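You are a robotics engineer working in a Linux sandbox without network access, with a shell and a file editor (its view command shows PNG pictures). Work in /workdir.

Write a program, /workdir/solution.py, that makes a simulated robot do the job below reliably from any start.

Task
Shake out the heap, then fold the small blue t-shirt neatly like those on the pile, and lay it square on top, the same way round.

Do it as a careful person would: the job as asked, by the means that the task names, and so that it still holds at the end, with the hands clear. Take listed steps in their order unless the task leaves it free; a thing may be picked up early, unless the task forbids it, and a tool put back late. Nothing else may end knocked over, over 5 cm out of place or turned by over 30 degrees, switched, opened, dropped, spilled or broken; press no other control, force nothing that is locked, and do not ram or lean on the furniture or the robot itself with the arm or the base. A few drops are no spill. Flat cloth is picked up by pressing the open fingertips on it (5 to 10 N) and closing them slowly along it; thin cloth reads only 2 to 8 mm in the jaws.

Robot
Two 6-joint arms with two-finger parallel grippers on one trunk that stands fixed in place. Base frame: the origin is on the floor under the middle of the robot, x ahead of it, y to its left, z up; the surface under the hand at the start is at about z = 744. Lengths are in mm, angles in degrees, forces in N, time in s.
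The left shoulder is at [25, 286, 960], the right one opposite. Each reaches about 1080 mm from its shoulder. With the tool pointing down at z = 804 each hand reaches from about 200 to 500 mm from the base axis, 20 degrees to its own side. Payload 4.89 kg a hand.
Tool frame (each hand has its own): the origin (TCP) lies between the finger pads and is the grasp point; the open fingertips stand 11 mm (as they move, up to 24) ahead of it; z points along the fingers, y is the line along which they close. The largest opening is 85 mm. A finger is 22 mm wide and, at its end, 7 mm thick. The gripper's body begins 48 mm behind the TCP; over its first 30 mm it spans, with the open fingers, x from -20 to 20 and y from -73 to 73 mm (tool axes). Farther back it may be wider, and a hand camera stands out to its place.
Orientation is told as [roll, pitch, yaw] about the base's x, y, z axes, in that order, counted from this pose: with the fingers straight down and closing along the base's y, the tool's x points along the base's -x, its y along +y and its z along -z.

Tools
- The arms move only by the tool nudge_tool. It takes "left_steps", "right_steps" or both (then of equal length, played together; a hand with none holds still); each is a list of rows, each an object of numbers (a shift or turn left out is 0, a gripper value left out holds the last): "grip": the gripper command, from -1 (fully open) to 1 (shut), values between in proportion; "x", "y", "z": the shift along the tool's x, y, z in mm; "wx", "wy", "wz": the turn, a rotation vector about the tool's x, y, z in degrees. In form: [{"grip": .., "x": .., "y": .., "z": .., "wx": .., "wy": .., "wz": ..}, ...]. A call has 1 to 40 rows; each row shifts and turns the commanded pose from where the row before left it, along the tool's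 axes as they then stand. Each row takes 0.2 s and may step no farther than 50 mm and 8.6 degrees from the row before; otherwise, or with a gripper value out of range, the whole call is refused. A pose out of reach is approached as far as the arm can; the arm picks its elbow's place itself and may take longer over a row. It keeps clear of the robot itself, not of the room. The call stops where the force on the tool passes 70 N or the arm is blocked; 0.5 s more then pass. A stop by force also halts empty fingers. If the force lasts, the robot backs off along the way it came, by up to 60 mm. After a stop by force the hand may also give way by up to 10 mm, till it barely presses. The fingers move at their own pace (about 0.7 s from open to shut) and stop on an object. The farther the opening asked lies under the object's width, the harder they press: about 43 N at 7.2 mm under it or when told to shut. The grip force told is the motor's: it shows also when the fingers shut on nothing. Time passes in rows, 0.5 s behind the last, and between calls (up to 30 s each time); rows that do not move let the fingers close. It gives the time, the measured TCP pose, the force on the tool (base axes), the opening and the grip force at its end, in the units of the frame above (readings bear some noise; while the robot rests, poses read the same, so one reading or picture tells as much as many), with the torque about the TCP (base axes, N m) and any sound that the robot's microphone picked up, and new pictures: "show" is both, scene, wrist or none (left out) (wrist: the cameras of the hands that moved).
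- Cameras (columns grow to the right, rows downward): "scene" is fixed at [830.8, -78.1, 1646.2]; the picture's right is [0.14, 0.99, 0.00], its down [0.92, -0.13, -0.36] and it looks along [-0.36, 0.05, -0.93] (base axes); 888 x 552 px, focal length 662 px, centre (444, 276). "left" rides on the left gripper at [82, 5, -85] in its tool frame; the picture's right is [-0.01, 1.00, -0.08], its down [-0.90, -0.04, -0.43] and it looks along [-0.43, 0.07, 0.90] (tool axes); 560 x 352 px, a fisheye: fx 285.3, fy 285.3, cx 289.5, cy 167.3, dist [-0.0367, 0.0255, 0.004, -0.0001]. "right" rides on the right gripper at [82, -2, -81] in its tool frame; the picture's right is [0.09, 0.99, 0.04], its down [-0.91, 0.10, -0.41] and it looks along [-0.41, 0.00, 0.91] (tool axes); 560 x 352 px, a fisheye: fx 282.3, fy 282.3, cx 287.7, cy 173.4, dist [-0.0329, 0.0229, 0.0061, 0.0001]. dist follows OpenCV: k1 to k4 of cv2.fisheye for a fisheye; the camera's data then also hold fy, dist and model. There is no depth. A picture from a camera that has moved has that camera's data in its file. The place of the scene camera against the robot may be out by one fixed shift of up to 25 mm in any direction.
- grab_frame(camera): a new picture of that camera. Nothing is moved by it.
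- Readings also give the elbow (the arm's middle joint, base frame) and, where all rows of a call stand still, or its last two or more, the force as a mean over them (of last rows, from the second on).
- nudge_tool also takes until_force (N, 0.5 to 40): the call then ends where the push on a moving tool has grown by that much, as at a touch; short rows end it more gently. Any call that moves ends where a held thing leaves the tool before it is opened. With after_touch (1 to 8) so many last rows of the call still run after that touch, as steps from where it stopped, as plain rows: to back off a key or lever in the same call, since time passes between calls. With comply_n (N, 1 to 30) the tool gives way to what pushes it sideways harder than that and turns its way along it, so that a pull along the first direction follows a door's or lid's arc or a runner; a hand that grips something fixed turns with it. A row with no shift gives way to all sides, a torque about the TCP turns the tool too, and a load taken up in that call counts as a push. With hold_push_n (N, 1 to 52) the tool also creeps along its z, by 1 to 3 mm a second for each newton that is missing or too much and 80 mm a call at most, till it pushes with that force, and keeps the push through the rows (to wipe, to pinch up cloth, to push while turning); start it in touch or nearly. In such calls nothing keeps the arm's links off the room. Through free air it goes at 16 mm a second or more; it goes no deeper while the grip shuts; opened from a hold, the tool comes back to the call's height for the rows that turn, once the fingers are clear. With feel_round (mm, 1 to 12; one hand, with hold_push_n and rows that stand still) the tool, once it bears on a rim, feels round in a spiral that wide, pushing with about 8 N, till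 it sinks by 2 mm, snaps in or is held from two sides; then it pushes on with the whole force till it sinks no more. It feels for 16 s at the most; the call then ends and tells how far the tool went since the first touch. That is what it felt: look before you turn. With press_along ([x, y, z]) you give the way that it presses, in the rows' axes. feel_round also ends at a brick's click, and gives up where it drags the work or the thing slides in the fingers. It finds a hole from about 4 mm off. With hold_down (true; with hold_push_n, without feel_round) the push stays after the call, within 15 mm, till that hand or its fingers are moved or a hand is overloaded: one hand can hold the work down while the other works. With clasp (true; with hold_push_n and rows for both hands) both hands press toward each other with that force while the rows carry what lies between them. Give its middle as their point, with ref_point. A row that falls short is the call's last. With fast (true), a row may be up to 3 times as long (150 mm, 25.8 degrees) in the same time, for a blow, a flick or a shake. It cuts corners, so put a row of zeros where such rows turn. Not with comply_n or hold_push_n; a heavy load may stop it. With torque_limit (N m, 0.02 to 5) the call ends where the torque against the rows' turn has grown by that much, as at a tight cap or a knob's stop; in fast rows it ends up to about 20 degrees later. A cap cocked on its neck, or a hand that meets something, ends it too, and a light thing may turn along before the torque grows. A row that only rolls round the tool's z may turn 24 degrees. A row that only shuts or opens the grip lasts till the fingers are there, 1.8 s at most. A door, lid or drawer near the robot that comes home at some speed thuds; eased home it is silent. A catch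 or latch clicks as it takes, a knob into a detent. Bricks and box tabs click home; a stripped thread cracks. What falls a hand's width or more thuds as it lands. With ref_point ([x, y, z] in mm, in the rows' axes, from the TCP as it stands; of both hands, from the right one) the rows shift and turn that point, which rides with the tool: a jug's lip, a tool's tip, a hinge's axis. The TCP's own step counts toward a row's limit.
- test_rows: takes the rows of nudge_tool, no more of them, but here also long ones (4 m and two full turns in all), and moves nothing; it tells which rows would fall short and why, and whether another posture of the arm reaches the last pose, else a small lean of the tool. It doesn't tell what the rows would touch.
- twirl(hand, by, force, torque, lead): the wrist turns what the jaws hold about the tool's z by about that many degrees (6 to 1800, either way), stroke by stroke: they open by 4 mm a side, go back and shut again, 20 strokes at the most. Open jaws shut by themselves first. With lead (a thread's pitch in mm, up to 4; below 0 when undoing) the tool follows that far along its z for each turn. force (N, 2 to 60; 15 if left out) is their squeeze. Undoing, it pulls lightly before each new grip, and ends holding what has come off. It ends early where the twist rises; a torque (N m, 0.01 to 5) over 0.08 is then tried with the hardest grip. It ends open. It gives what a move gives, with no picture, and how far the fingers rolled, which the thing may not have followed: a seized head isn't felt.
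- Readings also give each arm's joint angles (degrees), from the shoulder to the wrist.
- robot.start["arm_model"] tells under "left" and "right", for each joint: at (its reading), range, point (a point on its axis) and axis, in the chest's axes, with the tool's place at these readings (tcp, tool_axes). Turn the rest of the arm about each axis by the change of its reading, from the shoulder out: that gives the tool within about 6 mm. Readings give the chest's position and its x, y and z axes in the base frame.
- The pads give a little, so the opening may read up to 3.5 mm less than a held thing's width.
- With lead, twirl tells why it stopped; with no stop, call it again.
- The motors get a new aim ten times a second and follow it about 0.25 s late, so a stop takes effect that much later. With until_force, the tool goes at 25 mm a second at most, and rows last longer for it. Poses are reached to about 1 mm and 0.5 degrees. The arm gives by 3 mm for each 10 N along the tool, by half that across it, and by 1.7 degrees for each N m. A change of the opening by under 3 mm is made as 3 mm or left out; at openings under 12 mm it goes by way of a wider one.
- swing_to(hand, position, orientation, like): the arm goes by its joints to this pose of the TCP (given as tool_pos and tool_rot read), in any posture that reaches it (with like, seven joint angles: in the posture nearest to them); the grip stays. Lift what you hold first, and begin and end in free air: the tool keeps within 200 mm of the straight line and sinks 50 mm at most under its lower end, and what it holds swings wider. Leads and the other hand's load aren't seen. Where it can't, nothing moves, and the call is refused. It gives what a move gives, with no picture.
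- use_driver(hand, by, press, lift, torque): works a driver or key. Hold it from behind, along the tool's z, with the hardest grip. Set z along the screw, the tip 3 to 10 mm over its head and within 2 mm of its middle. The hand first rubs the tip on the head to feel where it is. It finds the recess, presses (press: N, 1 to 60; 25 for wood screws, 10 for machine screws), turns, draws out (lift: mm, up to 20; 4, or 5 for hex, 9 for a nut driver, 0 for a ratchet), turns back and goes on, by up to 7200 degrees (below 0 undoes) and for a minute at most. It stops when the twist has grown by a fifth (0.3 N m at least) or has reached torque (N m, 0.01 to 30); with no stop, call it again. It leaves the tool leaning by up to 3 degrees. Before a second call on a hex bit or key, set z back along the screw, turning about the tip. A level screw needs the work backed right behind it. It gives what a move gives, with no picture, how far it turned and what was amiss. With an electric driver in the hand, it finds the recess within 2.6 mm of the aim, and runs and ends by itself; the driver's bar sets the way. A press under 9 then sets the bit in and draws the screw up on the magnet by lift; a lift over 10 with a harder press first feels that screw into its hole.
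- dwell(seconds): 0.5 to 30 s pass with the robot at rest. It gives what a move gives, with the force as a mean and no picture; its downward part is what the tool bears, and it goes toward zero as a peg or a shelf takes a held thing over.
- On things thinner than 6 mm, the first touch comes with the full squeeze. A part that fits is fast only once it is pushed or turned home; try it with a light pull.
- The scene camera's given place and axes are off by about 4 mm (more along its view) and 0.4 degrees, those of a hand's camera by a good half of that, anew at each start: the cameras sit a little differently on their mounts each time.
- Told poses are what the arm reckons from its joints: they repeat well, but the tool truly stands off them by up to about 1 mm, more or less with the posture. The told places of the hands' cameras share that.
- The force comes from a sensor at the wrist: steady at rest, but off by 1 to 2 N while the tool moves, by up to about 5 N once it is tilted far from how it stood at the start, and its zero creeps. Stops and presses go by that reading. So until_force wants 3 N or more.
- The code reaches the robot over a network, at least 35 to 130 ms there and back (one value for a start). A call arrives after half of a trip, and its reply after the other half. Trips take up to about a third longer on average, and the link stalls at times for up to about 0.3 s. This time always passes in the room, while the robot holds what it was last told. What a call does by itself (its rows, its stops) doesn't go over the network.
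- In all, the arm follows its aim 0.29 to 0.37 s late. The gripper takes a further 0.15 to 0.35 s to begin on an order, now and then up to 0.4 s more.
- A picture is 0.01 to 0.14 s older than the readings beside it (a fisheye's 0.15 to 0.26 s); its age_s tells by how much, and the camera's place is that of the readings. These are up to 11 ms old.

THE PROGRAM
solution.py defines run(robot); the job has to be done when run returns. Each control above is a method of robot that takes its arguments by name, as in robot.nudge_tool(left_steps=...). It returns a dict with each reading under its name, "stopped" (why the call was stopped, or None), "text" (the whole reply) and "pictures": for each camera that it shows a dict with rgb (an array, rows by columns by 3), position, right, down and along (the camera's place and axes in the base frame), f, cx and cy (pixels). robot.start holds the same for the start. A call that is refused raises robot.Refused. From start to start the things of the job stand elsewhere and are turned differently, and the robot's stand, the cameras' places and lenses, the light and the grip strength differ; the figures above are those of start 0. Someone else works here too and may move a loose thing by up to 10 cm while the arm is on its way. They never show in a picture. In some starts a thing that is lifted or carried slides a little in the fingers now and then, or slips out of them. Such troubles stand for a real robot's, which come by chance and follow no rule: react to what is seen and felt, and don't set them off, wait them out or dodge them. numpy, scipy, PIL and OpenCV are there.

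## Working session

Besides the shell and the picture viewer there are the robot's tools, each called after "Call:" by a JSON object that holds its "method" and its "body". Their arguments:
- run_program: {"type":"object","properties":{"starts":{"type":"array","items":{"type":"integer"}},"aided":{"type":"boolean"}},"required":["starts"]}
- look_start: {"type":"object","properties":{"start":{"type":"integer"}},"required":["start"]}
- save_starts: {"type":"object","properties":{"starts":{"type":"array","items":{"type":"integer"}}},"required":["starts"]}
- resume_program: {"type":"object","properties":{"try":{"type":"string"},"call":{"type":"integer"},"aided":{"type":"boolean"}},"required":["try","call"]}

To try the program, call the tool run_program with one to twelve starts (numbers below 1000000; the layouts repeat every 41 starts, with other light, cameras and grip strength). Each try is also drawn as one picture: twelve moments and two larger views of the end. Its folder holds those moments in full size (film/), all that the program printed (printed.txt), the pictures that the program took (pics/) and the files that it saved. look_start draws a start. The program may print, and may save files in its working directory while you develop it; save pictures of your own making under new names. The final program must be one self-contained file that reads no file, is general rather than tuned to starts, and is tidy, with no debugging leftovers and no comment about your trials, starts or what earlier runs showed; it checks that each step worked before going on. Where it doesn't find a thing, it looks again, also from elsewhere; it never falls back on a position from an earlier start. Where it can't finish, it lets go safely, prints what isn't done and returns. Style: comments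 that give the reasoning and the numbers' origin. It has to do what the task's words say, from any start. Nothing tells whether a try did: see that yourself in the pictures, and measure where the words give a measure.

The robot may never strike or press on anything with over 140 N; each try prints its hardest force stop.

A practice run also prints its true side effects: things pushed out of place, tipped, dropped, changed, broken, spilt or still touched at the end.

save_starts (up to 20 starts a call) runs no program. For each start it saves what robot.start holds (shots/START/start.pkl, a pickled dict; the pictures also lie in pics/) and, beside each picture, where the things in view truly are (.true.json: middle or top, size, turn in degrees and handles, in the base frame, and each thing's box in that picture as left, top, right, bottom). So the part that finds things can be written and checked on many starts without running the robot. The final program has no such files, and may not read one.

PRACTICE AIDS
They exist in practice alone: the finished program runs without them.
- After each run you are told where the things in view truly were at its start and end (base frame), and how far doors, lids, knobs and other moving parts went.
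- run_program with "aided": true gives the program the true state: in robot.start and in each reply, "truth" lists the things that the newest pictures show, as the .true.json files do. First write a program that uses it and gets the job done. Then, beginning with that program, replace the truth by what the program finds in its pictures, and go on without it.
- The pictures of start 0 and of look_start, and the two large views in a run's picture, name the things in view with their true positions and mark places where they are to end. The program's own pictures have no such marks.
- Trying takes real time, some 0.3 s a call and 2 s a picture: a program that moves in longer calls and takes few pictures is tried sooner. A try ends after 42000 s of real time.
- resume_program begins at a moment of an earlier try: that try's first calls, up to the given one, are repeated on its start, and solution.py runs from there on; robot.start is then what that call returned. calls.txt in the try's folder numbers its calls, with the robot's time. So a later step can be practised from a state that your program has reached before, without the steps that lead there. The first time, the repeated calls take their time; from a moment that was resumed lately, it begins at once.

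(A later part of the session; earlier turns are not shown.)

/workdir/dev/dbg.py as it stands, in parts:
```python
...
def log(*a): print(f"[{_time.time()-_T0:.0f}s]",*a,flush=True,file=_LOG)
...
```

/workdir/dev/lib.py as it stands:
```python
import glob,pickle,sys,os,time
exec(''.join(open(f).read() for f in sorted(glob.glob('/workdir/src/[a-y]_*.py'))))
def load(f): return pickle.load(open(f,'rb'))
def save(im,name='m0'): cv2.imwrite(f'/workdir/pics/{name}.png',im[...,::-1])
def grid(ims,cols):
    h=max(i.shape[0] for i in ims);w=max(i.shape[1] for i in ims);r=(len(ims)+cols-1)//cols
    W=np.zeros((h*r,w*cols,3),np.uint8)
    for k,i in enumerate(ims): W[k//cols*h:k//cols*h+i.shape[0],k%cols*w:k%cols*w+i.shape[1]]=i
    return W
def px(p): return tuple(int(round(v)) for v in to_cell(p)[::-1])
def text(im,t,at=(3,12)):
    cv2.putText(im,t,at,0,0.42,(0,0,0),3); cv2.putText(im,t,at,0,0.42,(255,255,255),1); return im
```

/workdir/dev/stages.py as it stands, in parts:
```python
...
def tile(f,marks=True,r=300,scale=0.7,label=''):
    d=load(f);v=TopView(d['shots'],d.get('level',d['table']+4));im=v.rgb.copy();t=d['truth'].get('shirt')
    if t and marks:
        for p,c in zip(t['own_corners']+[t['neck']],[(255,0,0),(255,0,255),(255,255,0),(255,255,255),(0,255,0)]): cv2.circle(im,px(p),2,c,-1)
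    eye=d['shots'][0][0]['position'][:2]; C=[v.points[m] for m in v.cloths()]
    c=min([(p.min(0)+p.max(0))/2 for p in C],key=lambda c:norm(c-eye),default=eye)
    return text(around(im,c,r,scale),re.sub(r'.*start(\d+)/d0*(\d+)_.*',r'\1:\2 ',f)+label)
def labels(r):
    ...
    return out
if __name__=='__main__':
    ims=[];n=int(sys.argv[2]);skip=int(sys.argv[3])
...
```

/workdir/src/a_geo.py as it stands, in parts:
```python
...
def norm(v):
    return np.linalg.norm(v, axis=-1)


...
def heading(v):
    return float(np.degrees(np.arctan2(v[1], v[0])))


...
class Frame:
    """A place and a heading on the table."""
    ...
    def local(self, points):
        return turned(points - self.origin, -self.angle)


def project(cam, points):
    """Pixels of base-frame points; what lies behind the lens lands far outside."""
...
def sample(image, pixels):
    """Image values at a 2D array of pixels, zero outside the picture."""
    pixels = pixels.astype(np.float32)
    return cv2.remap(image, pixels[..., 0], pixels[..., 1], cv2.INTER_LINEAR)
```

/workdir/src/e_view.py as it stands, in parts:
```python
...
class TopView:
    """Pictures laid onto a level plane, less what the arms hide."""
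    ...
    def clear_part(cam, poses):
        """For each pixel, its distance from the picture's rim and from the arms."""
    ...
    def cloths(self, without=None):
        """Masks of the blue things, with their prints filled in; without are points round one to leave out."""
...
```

View /workdir/pics/m0.png

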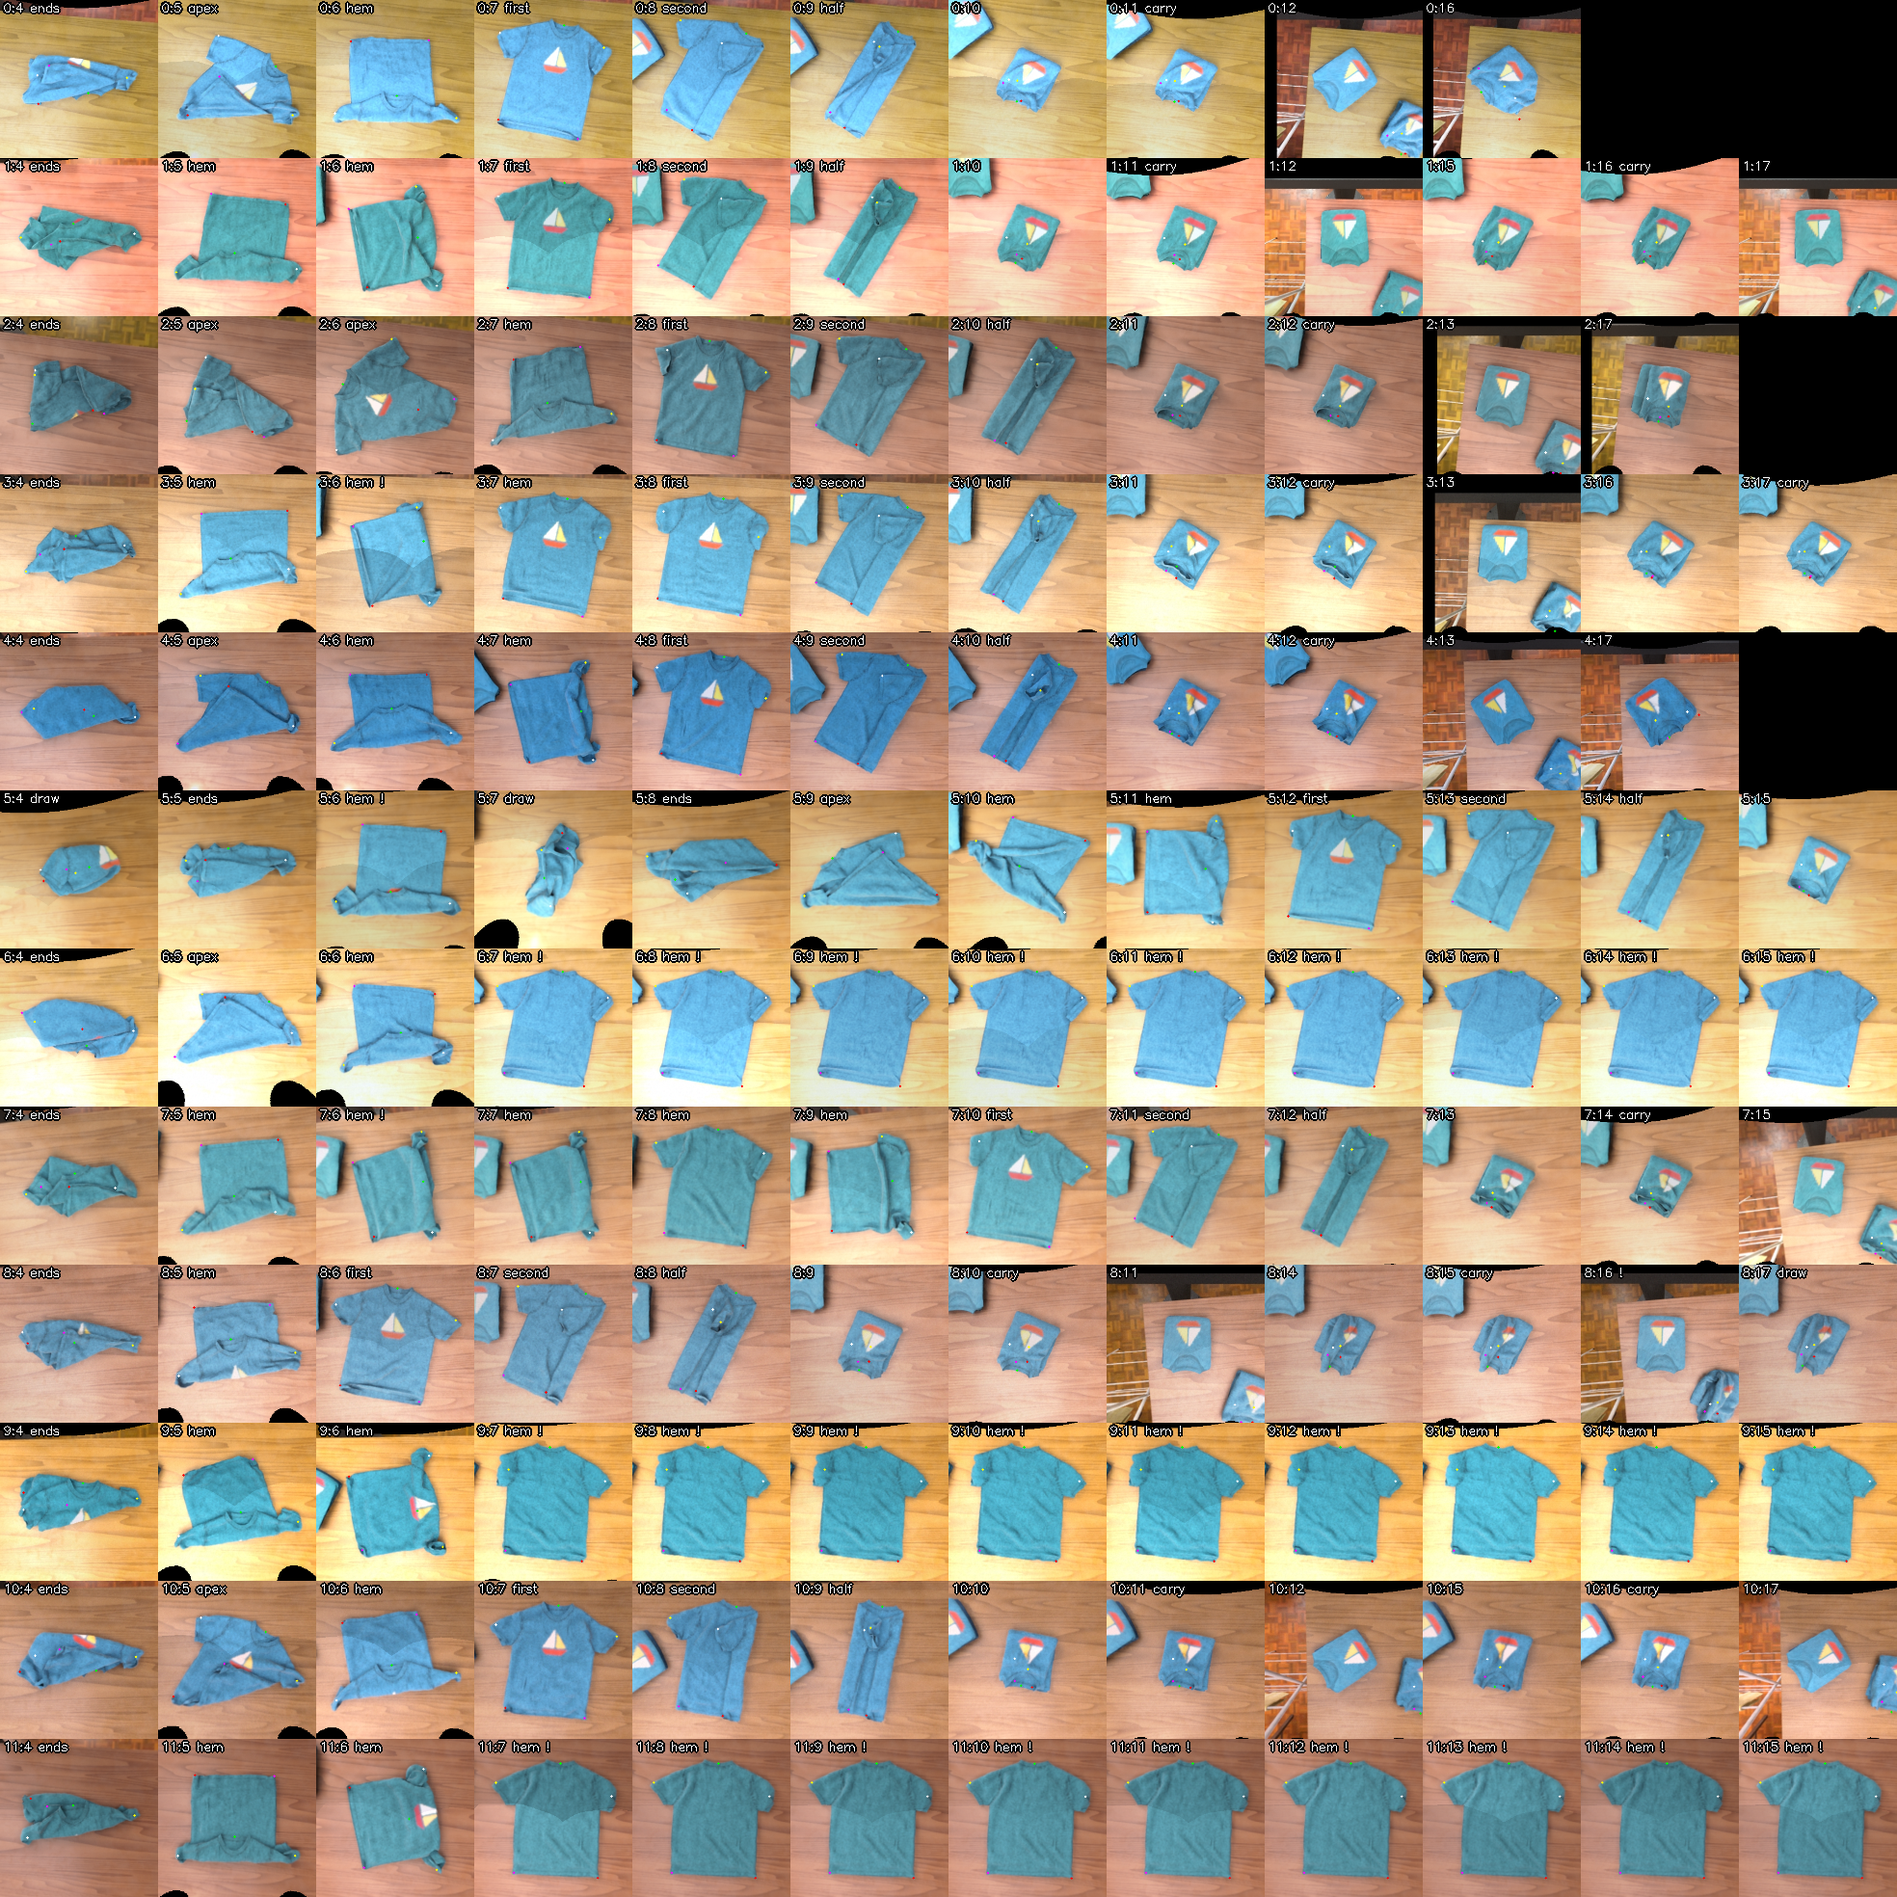

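```bash
cd /workdir/dev; export OMP_NUM_THREADS=1; cat > close.py <<'E'
"""close.py RUN COLS R k:n k:n ... : sharp close-ups of looks"""
from stages import *
def sharp(f,r=150,mm=0.8,marks=True,at=None):
    d=load(f); lv=d.get('level',d['table']+4); v=TopView(d['shots'],lv); eye=d['shots'][0][0]['position'][:2]
    c=at if at is not None else min([(p.min(0)+p.max(0))/2 for p in [v.points[m] for m in v.cloths()]],key=lambda c:norm(c-eye))
    n=int(2*r/mm); g=np.moveaxis(np.indices((n,n)),0,-1)*mm+c-r; P=np.dstack([g,np.full((n,n),lv)]); best=np.zeros((n,n)); im=np.zeros((n,n,3),np.uint8)
    for cam,poses in d['shots']:
        p=project(cam,P); q=sample(TopView.clear_part(cam,poses),p); im[q>best]=cv2.remap(cam['rgb'],*np.moveaxis(p.astype(np.float32),-1,0),cv2.INTER_CUBIC)[q>best]; best=np.maximum(best,q*4)
    t=d['truth'].get('shirt')
    if t and marks:
        for p,col in zip(t['own_corners']+[t['neck']],[(255,0,0),(255,0,255),(255,255,0),(255,255,255),(0,255,0)]): cv2.circle(im,tuple(int(x) for x in ((np.array(p[:2])-c+r)/mm)[::-1]),2,col,-1)
    return text(im,re.sub(r'.*start(\d+)/d0*(\d+)_.*',r'\1:\2 ',f))
if __name__=='__main__':
    r=float(sys.argv[3]); n=int(sys.argv[2])
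    save(grid([sharp(glob.glob(f'/workdir/runs/{sys.argv[1]}_start{a.split(":")[0]}/d{int(a.split(":")[1]):03d}_look.pkl')[0],r,2*r*n/1800) for a in sys.argv[4:]],n))
E
ls ../runs/008_start{5,7,10}/d0[12]*; python3 close.py 008 5 160 0:11 1:11 2:12 3:12 4:12 5:16 7:14 8:10 10:11 10:12 0:16 2:17 5:21 7:19 10:21 2>&1 | tail -1
```

```text
../runs/008_start10/d010_look.pkl
../runs/008_start10/d011_look.pkl
../runs/008_start10/d012_look.pkl
../runs/008_start10/d013_hang_pinched.pkl
../runs/008_start10/d014_hang_lifted.pkl
../runs/008_start10/d015_look.pkl
../runs/008_start10/d016_look.pkl
../runs/008_start10/d017_look.pkl
../runs/008_start10/d018_hang_pinched.pkl
../runs/008_start10/d019_hang_lifted.pkl
../runs/008_start10/d020_hang_over.pkl
../runs/008_start10/d021_look.pkl
../runs/008_start10/d022_side.pkl
../runs/008_start5/d010_look.pkl
../runs/008_start5/d011_look.pkl
../runs/008_start5/d012_look.pkl
../runs/008_start5/d013_look.pkl
../runs/008_start5/d014_look.pkl
../runs/008_start5/d015_look.pkl
../runs/008_start5/d016_look.pkl
../runs/008_start5/d017_look.pkl
../runs/008_start5/d018_hang_pinched.pkl
../runs/008_start5/d019_hang_lifted.pkl
../runs/008_start5/d020_hang_over.pkl
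../runs/008_start5/d021_look.pkl
../runs/008_start5/d022_side.pkl
../runs/008_start7/d010_look.pkl
../runs/008_start7/d011_look.pkl
../runs/008_start7/d012_look.pkl
../runs/008_start7/d013_look.pkl
../runs/008_start7/d014_look.pkl
../runs/008_start7/d015_look.pkl
../runs/008_start7/d016_hang_pinched.pkl
../runs/008_start7/d017_hang_lifted.pkl
../runs/008_start7/d018_hang_over.pkl
../runs/008_start7/d019_look.pkl
../runs/008_start7/d020_side.pkl
```

View /workdir/pics/m0.png

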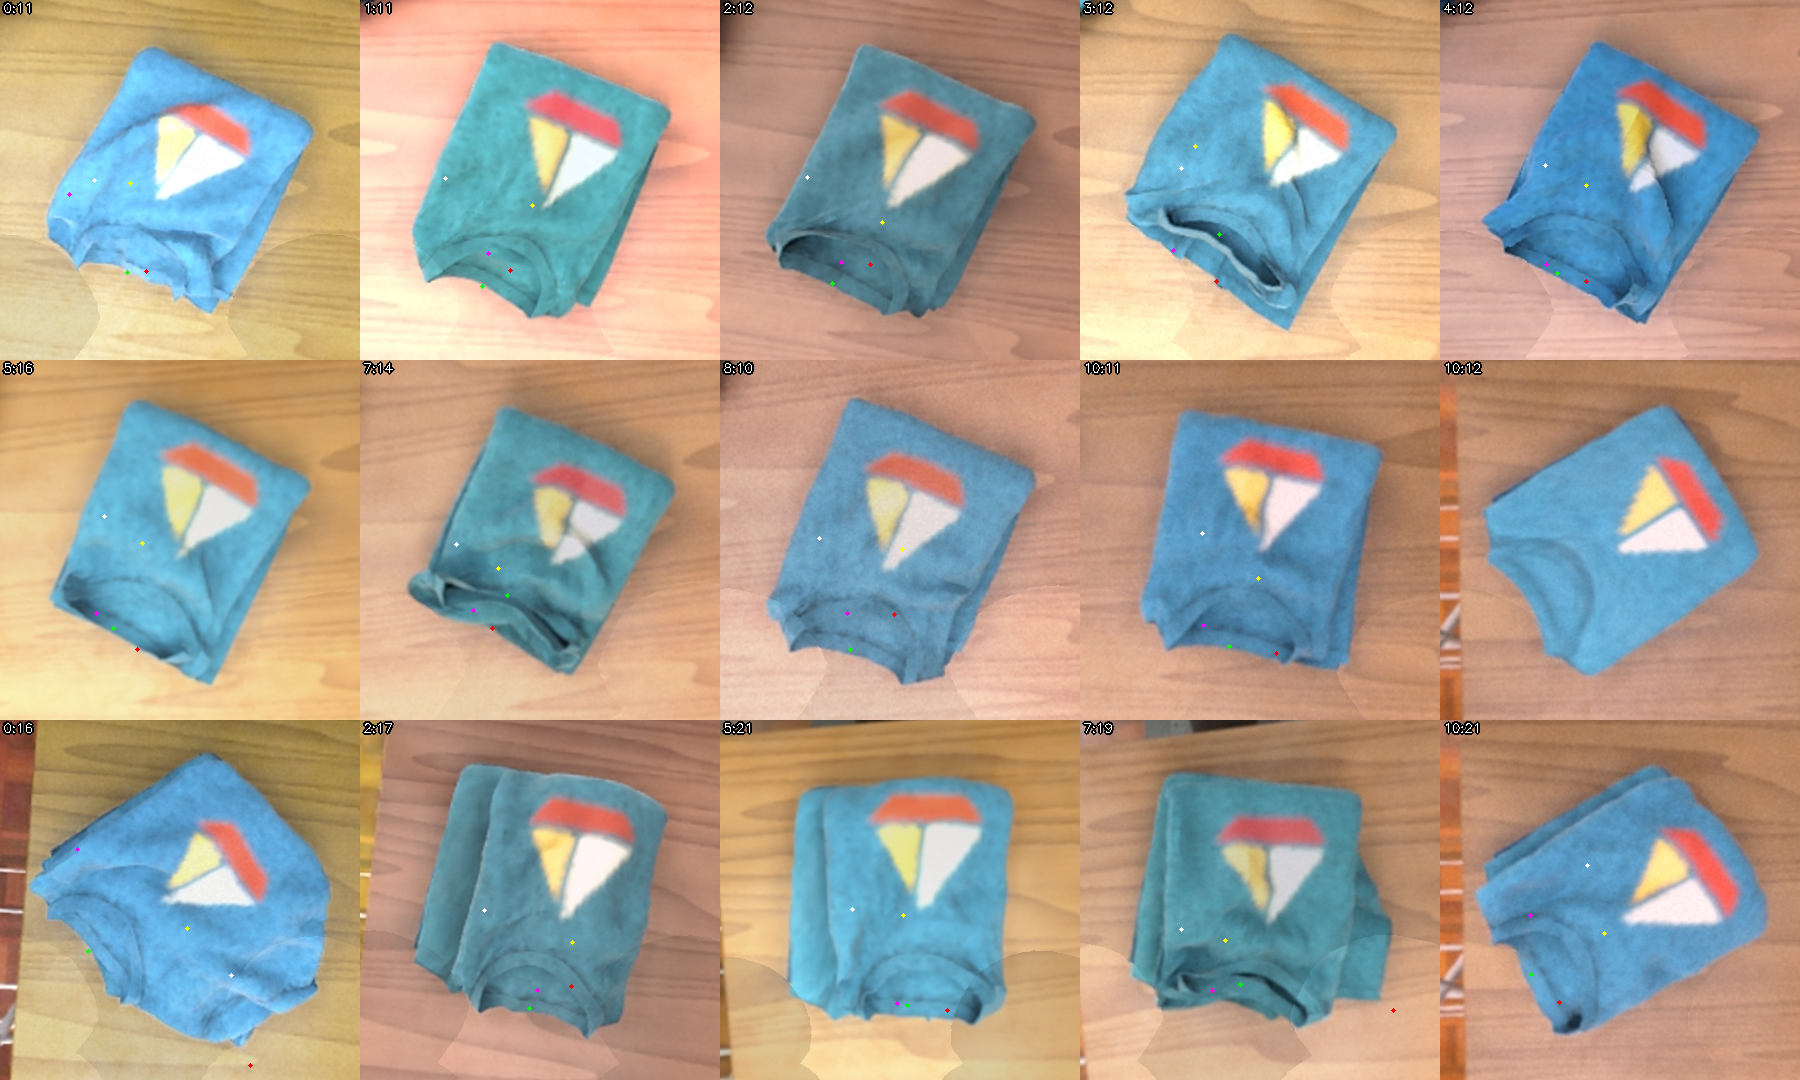

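```bash
cd /workdir/dev; export OMP_NUM_THREADS=1; cat > hangs.py <<'E'
from lib import *
ims=[]
for a in sys.argv[3:]:
    k,n,*cams=a.split(':'); d=load(glob.glob(f'/workdir/runs/{sys.argv[1]}_start{k}/d{int(n):03d}_*.pkl')[0])
    for c in cams[0] if cams else '01':
        im=(d['cams'][int(c)] if c in '0123' else d[{'l':'left','r':'right','s':'scene'}[c]])['rgb']
        if c=='s':
            u,v=project(d['scene'],[*d['aim'][:,:2].mean(0),790]).astype(int); u=np.clip(u,140,888-140); v=np.clip(v,88,552-88); im=cv2.resize(im[v-88:v+88,u-140:u+140],(560,352),interpolation=cv2.INTER_CUBIC)
        ims.append(text(im.copy(),a+' '+c))
W=grid(ims,int(sys.argv[2])); save(cv2.resize(W,None,fx=min(1,1900/W.shape[1]),fy=min(1,1900/W.shape[1]),interpolation=cv2.INTER_AREA))
E
python3 hangs.py 008 4 5:18:lr 5:19:lr 5:20:lr 5:22 10:18:lr 10:19:lr 10:20:lr 10:22; for k in 5 8; do grep -A14 "strip {" ../runs/008_start$k/log.txt | grep clk | head -7 | cut -c9-220; done; grep -A18 "pile {" ../runs/008_start5/log.txt | grep clk | cut -c9-220
```

```text
  clk 451.9 n=21  L [385.6, 461.1, 813.8, -3.3, -5.8, -116.0] F[0.2, 0.1, -0.5] w40.0 R [328.6, 344.0, 813.8, 2.6, 29.4, -96.5] F[-0.2, 1.3, -0.5] w40.0 
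  clk 453.0 n=2  L [385.7, 460.7, 758.4, -2.9, -5.6, -116.0] F[0.2, -0.4, -0.4] w40.0 R [328.4, 343.7, 757.9, 3.1, 29.4, -96.3] F[-0.7, 1.1, 0.1] w40.0 
  clk 454.4 n=5 {'until_force': 5} L [385.9, 461.2, 749.9, -2.8, -5.7, -116.0] F[-1.0, 0.7, -0.4] w40.0 R [328.7, 344.3, 752.6, 3.1, 29.4, -96.3] F[-1.1, 1.3, 1.8] w40.0 stopped in row 4 (right hand): the force o
  clk 463.3 n=5 {'hold_push_n': 7} L [385.9, 460.4, 748.5, -2.5, -5.7, -115.9] F[0.6, 0.5, 6.2] w7.2 R [330.1, 346.2, 753.4, 3.5, 29.8, -96.5] F[2.7, 0.9, 8.8] w7.2 
  clk 467.6 n=18  L [724.4, 292.3, 757.5, -33.9, 5.8, -120.0] F[-2.0, 1.6, 0.3] w3.6 R [667.8, 177.1, 758.3, -2.5, 1.2, -91.6] F[-1.1, 2.1, 7.0] w3.6 
  clk 470.1 n=1  L [724.5, 292.6, 758.0, -33.9, 5.8, -120.0] F[-1.4, 1.2, 1.9] w26.0 R [668.5, 177.5, 759.7, -2.8, 1.5, -91.7] F[0.7, -0.5, 0.7] w25.6 
  clk 471.4 n=3  L [756.1, 277.4, 818.5, -34.3, 5.3, -122.9] F[-0.8, 1.6, -0.4] w25.6 R [698.6, 161.2, 815.9, -0.3, -5.6, -89.4] F[-0.1, 0.1, -0.2] w25.6 
  clk 211.6 n=21  L [389.5, 526.7, 807.2, -1.2, 9.6, -96.1] F[-0.3, -0.4, 0.7] w40.3 R [328.6, 401.3, 804.3, 0.5, 40.3, -96.9] F[-1.2, 0.4, 0.7] w40.0 
  clk 212.8 n=2  L [390.4, 527.0, 751.5, -0.5, 8.6, -96.5] F[-0.2, -0.3, 0.9] w40.3 R [329.0, 401.9, 748.8, 2.6, 40.6, -96.6] F[-0.8, 0.6, 1.5] w40.0 
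  clk 214.1 n=5 {'until_force': 5} L [390.3, 527.0, 747.6, -0.5, 8.7, -96.5] F[-0.1, -0.2, 0.5] w40.3 R [329.2, 401.5, 747.9, 2.9, 40.6, -96.6] F[-1.2, 0.3, 2.4] w40.0 stopped in row 3 (right hand): the force on 
  clk 215.6 n=4 {'until_force': 5} L [390.7, 526.9, 742.2, -0.3, 8.6, -96.5] F[-0.5, -0.3, 2.5] w40.3 stopped in row 4 (left hand): the force on the tool changed by as much
  clk 220.2 n=5 {'hold_push_n': 7} L [390.3, 527.5, 742.9, -0.3, 8.8, -96.4] F[-0.8, -0.3, 5.9] w3.5 R [330.3, 405.7, 748.1, 2.9, 40.9, -96.4] F[0.2, 0.2, 8.0] w3.2 
  clk 224.7 n=18  L [733.8, 356.9, 750.6, -22.4, 15.8, -96.4] F[-1.2, -0.3, 3.7] w4.0 R [673.2, 233.8, 752.9, 15.3, 4.3, -95.6] F[-1.7, 1.5, 3.2] w3.2 
  clk 226.3 n=1  L [733.9, 357.2, 750.0, -21.9, 15.7, -96.4] F[-0.2, -0.3, 0.8] w25.6 R [673.9, 232.9, 752.1, 15.4, 4.3, -95.7] F[-0.6, -0.2, 2.7] w26.4 
  clk 497.0 n=13  L [659.9, 172.5, 815.2, -5.0, 6.6, -24.1] F[-0.8, -0.3, 0.2] w50.4 R [527.7, 233.2, 816.8, 25.6, -6.9, -24.2] F[0.8, -0.3, -1.0] w49.7 
  clk 498.1 n=2  L [662.1, 177.3, 769.2, -5.0, 6.7, -24.0] F[-0.1, 0.4, 0.5] w50.4 R [530.9, 238.0, 770.8, 25.7, -6.7, -24.0] F[0.8, -0.5, -1.2] w49.7 
  clk 500.4 n=8 {'until_force': 5} L [663.0, 177.1, 748.7, -5.0, 6.8, -24.0] F[-0.8, 0.2, 1.9] w50.4 R [531.6, 238.3, 752.0, 25.8, -6.5, -24.1] F[0.6, -0.7, 1.3] w50.1 stopped in row 8 (right hand): the force on 
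  clk 505.1 n=6 {'hold_push_n': 9} L [662.7, 176.3, 751.9, -4.8, 6.8, -24.0] F[0.2, 0.8, 9.0] w7.5 R [532.7, 239.3, 754.0, 26.2, -5.7, -24.0] F[0.7, 1.8, 11.3] w8.5 
  clk 507.1 n=5  L [660.6, 177.5, 852.5, -0.1, 6.0, -25.2] F[-0.2, 0.3, -0.5] w6.8 R [531.7, 235.4, 849.9, 31.5, -4.0, -21.9] F[0.7, -0.3, -2.2] w7.2 
  clk 510.3 n=11  L [506.6, 60.6, 852.4, 2.9, 6.4, -1.2] F[-0.7, 0.5, 0.3] w6.8 R [365.2, 60.7, 851.5, 35.0, 1.2, 2.7] F[0.8, 0.5, -2.4] w6.8 
  clk 513.4 n=10  L [505.9, -71.8, 798.2, -2.2, 6.4, 0.6] F[-0.4, 1.0, 0.7] w6.8 R [363.6, -71.6, 796.6, 29.9, 1.3, 0.5] F[0.7, 1.0, -0.6] w7.2 
  clk 514.9 n=1  L [505.9, -71.6, 798.1, -2.2, 6.9, 0.7] F[-0.5, 1.1, 0.5] w26.0 R [363.5, -71.6, 796.7, 29.9, 1.2, 0.5] F[0.5, 0.6, -1.4] w26.0 
  clk 516.6 n=5  L [505.6, -75.9, 867.8, -1.1, 6.4, 1.6] F[-0.1, 0.6, -0.1] w26.0 R [364.3, -76.0, 866.4, 31.0, 1.4, 0.5] F[0.3, 0.2, -2.4] w26.0 
  clk 519.3 n=10  L [474.1, -0.7, 1013.4, -23.9, -0.6, 0.0] F[-0.5, 1.4, -0.5] w85.2 R [152.4, -60.7, 1078.5, -0.3, 0.1, 60.1] F[0.9, -0.2, 0.4] w26.0 
  clk 522.0 n=4  L [532.6, -1.4, 1043.3, 3.7, 0.3, -0.2] F[0.6, 0.0, 0.3] w85.2 R [149.6, -59.5, 1079.1, 0.0, -0.4, 60.0] F[1.0, 0.0, 0.4] w26.0 
```

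View /workdir/pics/m0.png

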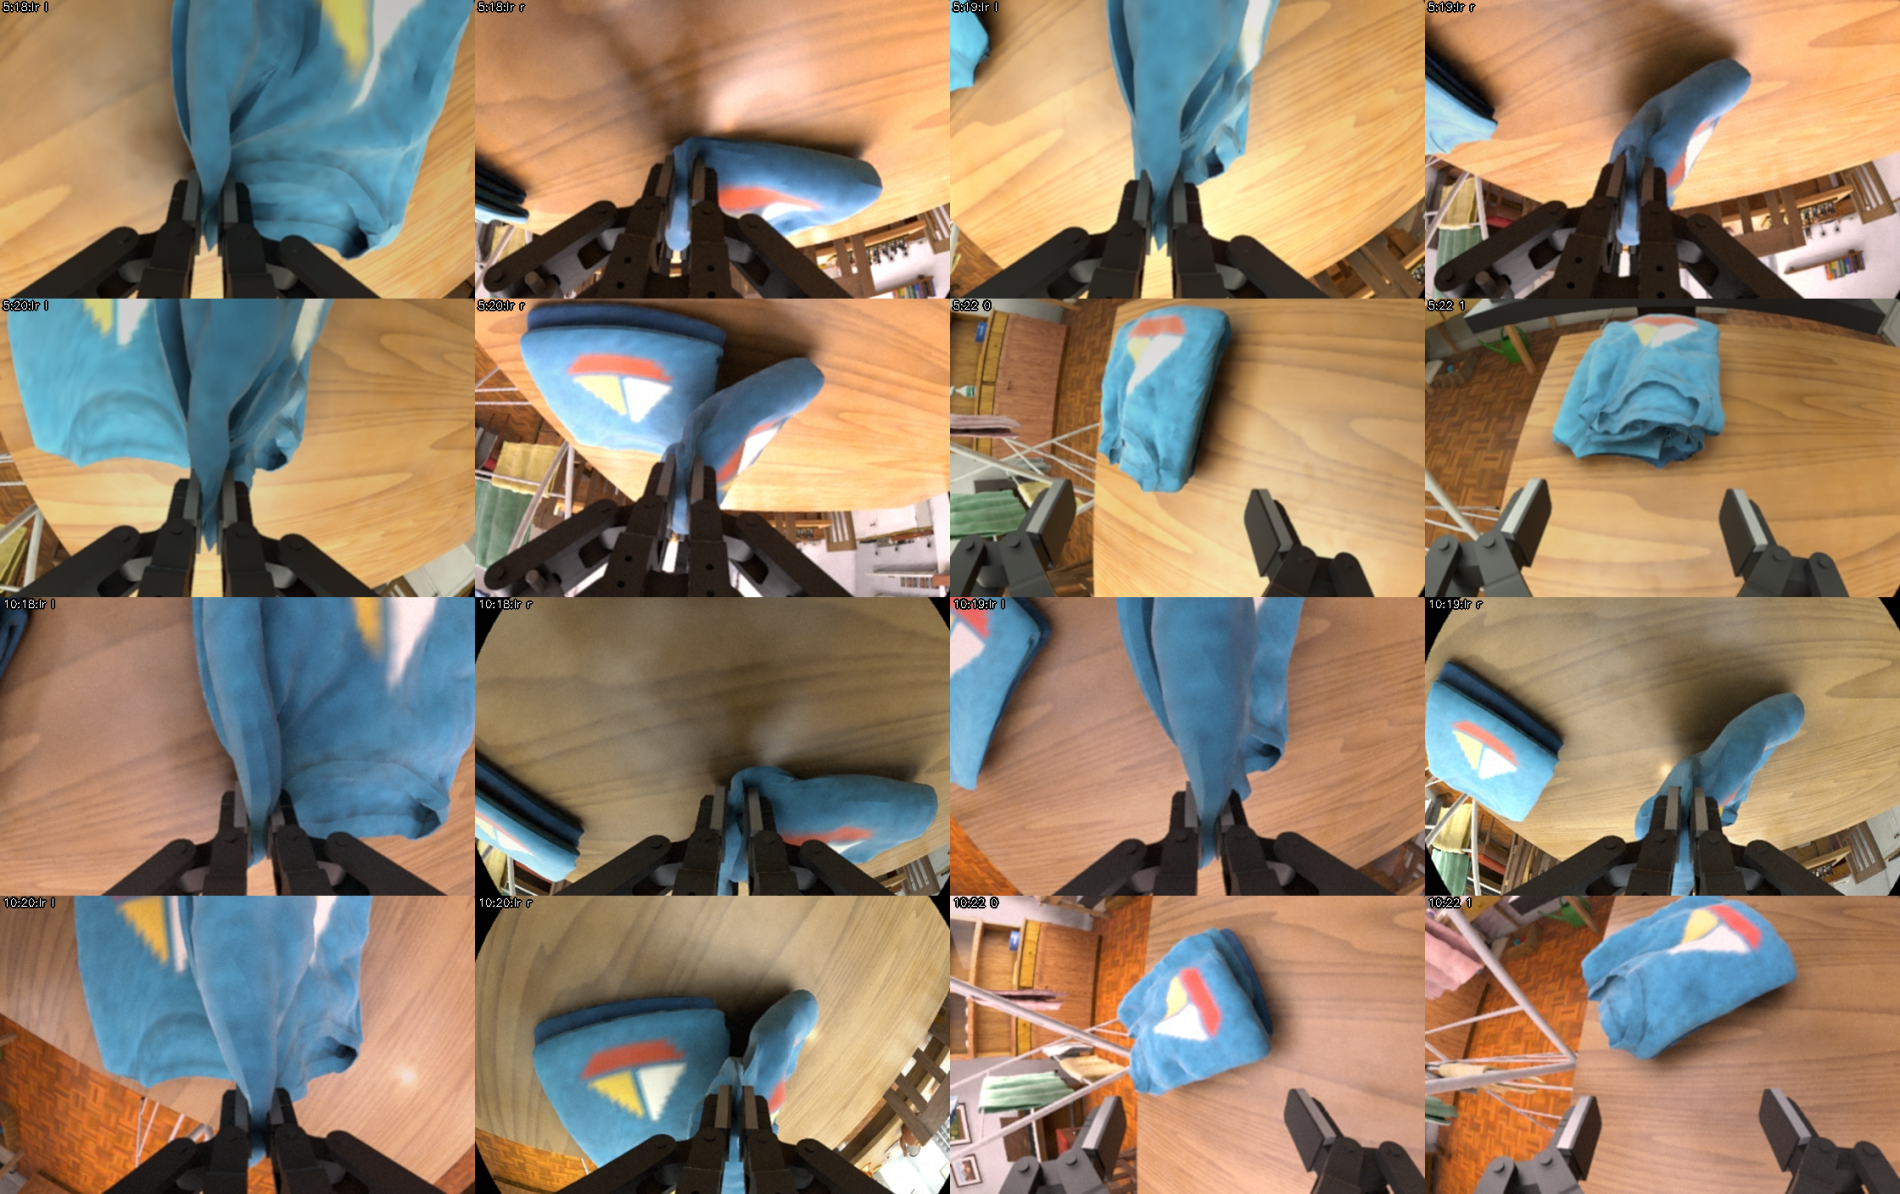

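```bash
cd /workdir/dev; export OMP_NUM_THREADS=1; cat > t15.py <<'E'
from lib import *
np.set_printoptions(precision=0,suppress=True,linewidth=200)
for k,ns in((5,(16,18,19,20,21)),(2,(12,14,15,16,17)),(10,(16,18,19,20,21)),(0,(11,13,14)),(8,(10,12,13))):
    D=[load(glob.glob(f'../runs/008_start{k}/d{n:03d}_*')[0]) for n in ns]; T=D[0]['table']
    ch=[l for l in open(f'../runs/008_start{k}/log.txt') if 'CHOSEN' in l][-1]; end=np.array(eval('[['+ch.split('[[')[2].split(' turn')[0]),float)
    for i,(n,d) in enumerate(zip(ns,D)):
        a=d.get('aim',D[1]['aim'] if i==0 else end); f=Frame(a[0,:2],heading(a[0]-a[1])); t=d['truth']['shirt']; P=np.array(t['own_corners']+[t['neck'],t['middle']])
        print(k,n,np.c_[f.local(P[:,:2]),P[:,2]-T].round().astype(int).tolist(),[(f.local(np.array(p['middle'][:2])).round().tolist(),round(p['middle'][2]-T)) for p in d['truth']['pile'][:1]] if i>2 else '')
print(t); print(d['truth']['pile'])
E
python3 t15.py
```

```text
Traceback (most recent call last):
  File "/workdir/dev/t15.py", line 7, in <module>
    a=d.get('aim',D[1]['aim'] if i==0 else end); f=Frame(a[0,:2],heading(a[0]-a[1])); t=d['truth']['shirt']; P=np.array(t['own_corners']+[t['neck'],t['middle']])
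                                                                                                                                                    ~^^^^^^^^^^
KeyError: 'middle'
```

View /workdir/runs/008_start5/film.png

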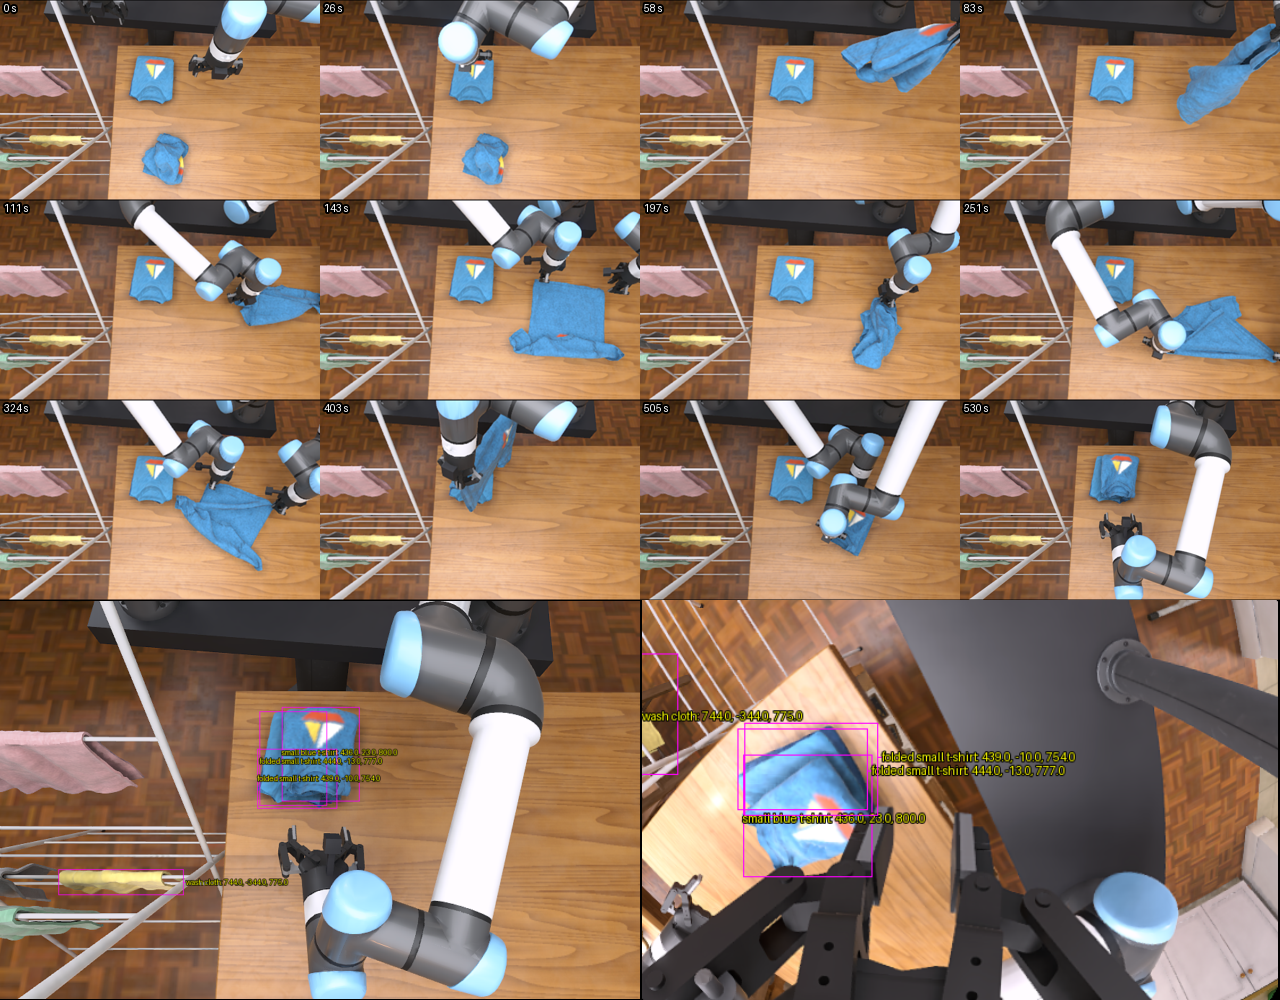

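```bash
cd /workdir/dev; export OMP_NUM_THREADS=1; python3 -c "
from lib import *
d=load('../runs/008_start5/d021_look.pkl'); print(d['truth'])"; sed -i "s/'middle'/'center'/g; \$d" t15.py; python3 t15.py 2>&1 | tail -22
```

```text
{'shirt': {'name': 'small blue t-shirt', 'centre': [436.0, 23.0, 800.0], 'corners': [[536.0, 94.0, 800.0], [343.0, 99.0, 793.0], [348.0, -56.0, 793.0], [539.0, -41.0, 792.0]], 'top_z': 830.0, 'own_corners': [[541.0, 52.0, 813.0], [535.0, 8.0, 808.0], [457.0, 13.0, 796.0], [451.0, -32.0, 798.0]], 'lies_open': 0.22, 'neck': [537.0, 17.0, 816.0]}, 'pile': [{'name': 'folded small t-shirt', 'centre': [444.0, -13.0, 777.0], 'corners': [[556.0, 45.0, 786.0], [330.0, 50.0, 780.0], [329.0, -76.0, 773.0], [532.0, -101.0, 780.0]], 'top_z': 809.0}, {'name': 'folded small t-shirt', 'centre': [439.0, -10.0, 754.0], 'corners': [[535.0, 76.0, 762.0], [331.0, 65.0, 751.0], [320.0, -73.0, 756.0], [521.0, -109.0, 761.0]], 'top_z': 764.0}]}
Traceback (most recent call last):
  File "/workdir/dev/t15.py", line 7, in <module>
    a=d.get('aim',D[1]['aim'] if i==0 else end); f=Frame(a[0,:2],heading(a[0]-a[1])); t=d['truth']['shirt']; P=np.array(t['own_corners']+[t['neck'],t['center']])
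                                                                                                                                                    ~^^^^^^^^^^
KeyError: 'center'
```

```bash
cd /workdir/dev; export OMP_NUM_THREADS=1; sed -i "s/'center'/'centre'/g; s/round(p\['centre'\]\[2\]-T)/round(p['top_z']-T)/; s/astype(int).tolist(),\[/astype(int).tolist(),round(t['top_z']-T),[/" t15.py; python3 t15.py 2>&1 | tail -22;  for k in 10 3; do grep -A10 "pile {" ../runs/008_start$k/log.txt | grep clk | sed -n 3,6p | cut -c9-200; done; for k in 0 1 2 4 7 8; do grep -A10 "pile {" ../runs/008_start$k/log.txt | grep hold_push | head -1 | cut -c40-200; done; for k in 0 1 2 3 4 5 7 8 10; do echo -n "$k: "; grep -B4 -E "packet \{|strip \{" ../runs/008_start$k/log.txt | grep -oE "top_z': [0-9]+" | head -2 | tr '\n' ' '; grep -m1 -oE "table [0-9]+" ../runs/008_start$k/log.txt; done
```

```text
5 16 [[38, 79, 5], [24, 33, 16], [-49, 44, 8], [-57, 3, 13], [30, 53, 23], [-68, 62, 14]] 53 
5 18 [[38, 70, 4], [22, 25, 14], [-49, 33, 8], [-57, -6, 13], [28, 37, 20], [-68, 51, 12]] 42 
5 19 [[38, 24, 25], [26, 17, 73], [-48, 1, 61], [-57, -6, 106], [30, 22, 71], [-68, 25, 60]] 137 
5 20 [[38, 37, 30], [28, 24, 78], [-48, 12, 64], [-57, -3, 105], [31, 30, 77], [-68, 30, 61]] 137 [([-62.0, -64.0], 45)]
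5 21 [[33, 124, 68], [27, 80, 63], [-51, 85, 51], [-56, 40, 53], [29, 89, 71], [-72, 95, 55]] 85 [([-63.0, 59.0], 64)]
2 12 [[6, 66, 15], [15, 41, 11], [-32, 58, 6], [-38, -19, 14], [36, 43, 20], [-73, 50, 15]] 50 
2 14 [[7, 64, 14], [16, 41, 11], [-30, 58, 5], [-37, -9, 21], [37, 39, 18], [-70, 52, 14]] 39 
2 15 [[10, 30, 33], [19, 21, 60], [-28, 17, 34], [-41, -3, 117], [38, 25, 70], [-70, 31, 58]] 135 
2 16 [[10, 40, 37], [19, 28, 63], [-26, 26, 37], [-42, -3, 114], [39, 32, 73], [-70, 35, 58]] 136 [([-66.0, -73.0], 44)]
2 17 [[8, 113, 60], [17, 85, 55], [-30, 106, 54], [-42, 24, 53], [35, 81, 49], [-71, 89, 54]] 85 [([-67.0, 45.0], 54)]
10 16 [[17, 102, 18], [1, 27, 8], [-47, 71, 4], [-64, 17, 17], [29, 71, 14], [-80, 72, 14]] 47 
10 18 [[21, 86, 18], [0, 11, 2], [-45, 58, 4], [-63, 4, 11], [29, 52, 22], [-79, 58, 13]] 40 
10 19 [[20, 49, 31], [-1, 8, 93], [-43, 16, 37], [-65, 0, 100], [25, 41, 64], [-79, 32, 58]] 140 
10 20 [[17, 58, 35], [-2, 7, 92], [-46, 29, 45], [-64, 3, 101], [26, 40, 63], [-81, 37, 59]] 141 [([-70.0, -62.0], 44)]
10 21 [[21, 130, 69], [2, 51, 48], [-45, 99, 58], [-65, 39, 56], [29, 95, 64], [-81, 92, 56]] 83 [([-70.0, 64.0], 66)]
0 11 [[14, 76, 13], [-12, -17, 10], [-47, 26, 4], [-34, -4, 25], [24, 62, 6], [-72, 55, 13]] 40 
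0 13 [[16, 72, 13], [-14, -5, 11], [-47, 23, 4], [-35, -1, 18], [24, 59, 6], [-72, 54, 12]] 41 
0 14 [[12, 26, 18], [-15, -2, 118], [-49, -8, 51], [-36, 5, 106], [23, 17, 51], [-75, 28, 55]] 144 
8 10 [[-23, 84, 15], [-7, 45, 9], [-79, 67, 6], [-58, -4, 14], [21, 60, 12], [-89, 55, 15]] 43 
8 12 [[-23, 84, 15], [-6, 43, 10], [-77, 67, 6], [-58, -3, 16], [20, 59, 6], [-89, 56, 14]] 43 
8 13 [[-38, 41, 17], [-26, -6, 13], [-80, 22, 24], [-61, 3, 100], [14, 28, 47], [-97, 31, 49]] 135 
  clk 296.4 n=8 {'until_force': 5} L [691.4, 222.9, 753.9, -10.0, 22.0, -9.7] F[-0.4, 0.8, -0.9] w43.5 R [546.2, 247.9, 753.2, 21.2, 16.8, -9.9] F[-1.3, 0.6, 0.6] w44.0 stopped in row 6 (right
  clk 297.5 n=4 {'until_force': 5} L [691.7, 222.7, 752.3, -10.0, 22.0, -9.7] F[-0.4, 0.6, -1.0] w43.5 stopped in row 3 (left hand): the force on the tool changed by as much
  clk 299.8 n=8 {'hold_push_n': 9} L [692.8, 230.5, 750.3, -9.7, 22.1, -9.7] F[-1.8, -1.9, 9.3] w6.5 R [548.4, 255.8, 752.4, 21.5, 17.3, -9.9] F[-2.7, -0.6, 7.0] w4.3 
  clk 302.1 n=6  L [700.4, 269.4, 861.1, -8.5, 21.4, -12.4] F[0.6, 1.1, -1.2] w5.9 R [554.7, 293.8, 861.7, 22.7, 19.1, -11.0] F[-1.2, 0.4, -0.4] w4.1 
  clk 352.9 n=8 {'until_force': 5} L [716.6, 223.8, 757.3, -10.6, -9.1, -50.2] F[-0.6, 0.4, -0.1] w40.5 R [630.5, 79.0, 754.9, 28.5, 9.5, -10.4] F[-1.2, 0.1, 1.4] w40.5 stopped in row 6 (right
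  clk 354.4 n=4 {'until_force': 5} L [716.6, 223.9, 750.8, -10.6, -9.1, -50.2] F[-1.0, 1.0, 1.8] w40.7 stopped in row 4 (left hand): the force on the tool changed by as much
  clk 356.8 n=8 {'hold_push_n': 9} L [706.6, 214.9, 753.2, -10.6, -9.0, -50.2] F[1.3, 2.4, 8.8] w5.3 R [634.2, 93.0, 755.1, 28.7, 9.6, -10.4] F[-2.5, -1.4, 6.1] w3.3 
  clk 358.9 n=6  L [671.2, 234.0, 863.6, -10.7, -9.0, -50.2] F[-0.3, 0.0, -0.4] w4.8 R [600.0, 111.8, 864.3, 24.7, 9.0, -10.0] F[-0.7, 0.6, -0.2] w3.3 
 9} L [649.6, 123.7, 749.8, -1.9, 14.8, -29.0] F[-1.5, -2.2, 7.8] w4.8 R [520.3, 196.9, 751.7, 25.1, 0.6, -29.4] F[-1.1, -1.2, 7.9] w4.8 
 9} L [678.5, 137.5, 749.6, 2.5, 12.3, -23.1] F[0.9, -2.0, 7.0] w4.9 R [531.2, 199.6, 753.6, 26.2, 2.8, -22.9] F[-2.0, -0.9, 7.6] w4.9 
 9} L [670.2, 106.8, 740.6, 5.4, 11.0, -25.7] F[-1.7, -1.6, 8.4] w6.4 R [533.8, 174.8, 741.3, 30.9, -1.1, -26.4] F[-1.3, -1.9, 8.6] w4.8 
 9} L [671.8, 178.4, 752.4, 0.8, 23.2, -30.8] F[-0.1, 0.4, 9.9] w5.3 R [552.1, 248.7, 753.9, 31.0, 6.2, -30.7] F[-1.3, 0.7, 7.1] w4.3 
 9} L [665.9, 231.1, 752.2, -4.8, 16.1, -27.4] F[-1.4, -2.8, 9.1] w5.7 R [550.6, 295.6, 752.6, 29.5, -0.5, -27.5] F[-0.5, -1.8, 8.9] w5.2 
 9} L [699.7, 228.0, 743.3, 1.1, 12.7, -23.2] F[-2.1, -1.5, 8.1] w4.5 R [544.0, 293.8, 745.9, 21.9, 4.9, -22.9] F[-2.4, -1.7, 7.3] w5.1 
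0: top_z': 781 table 744
1: top_z': 791 table 744
2: top_z': 777 table 732
3: top_z': 791 table 745
4: top_z': 788 table 743
5: top_z': 786 table 744
7: top_z': 782 table 742
8: top_z': 794 table 737
10: top_z': 784 table 742
```

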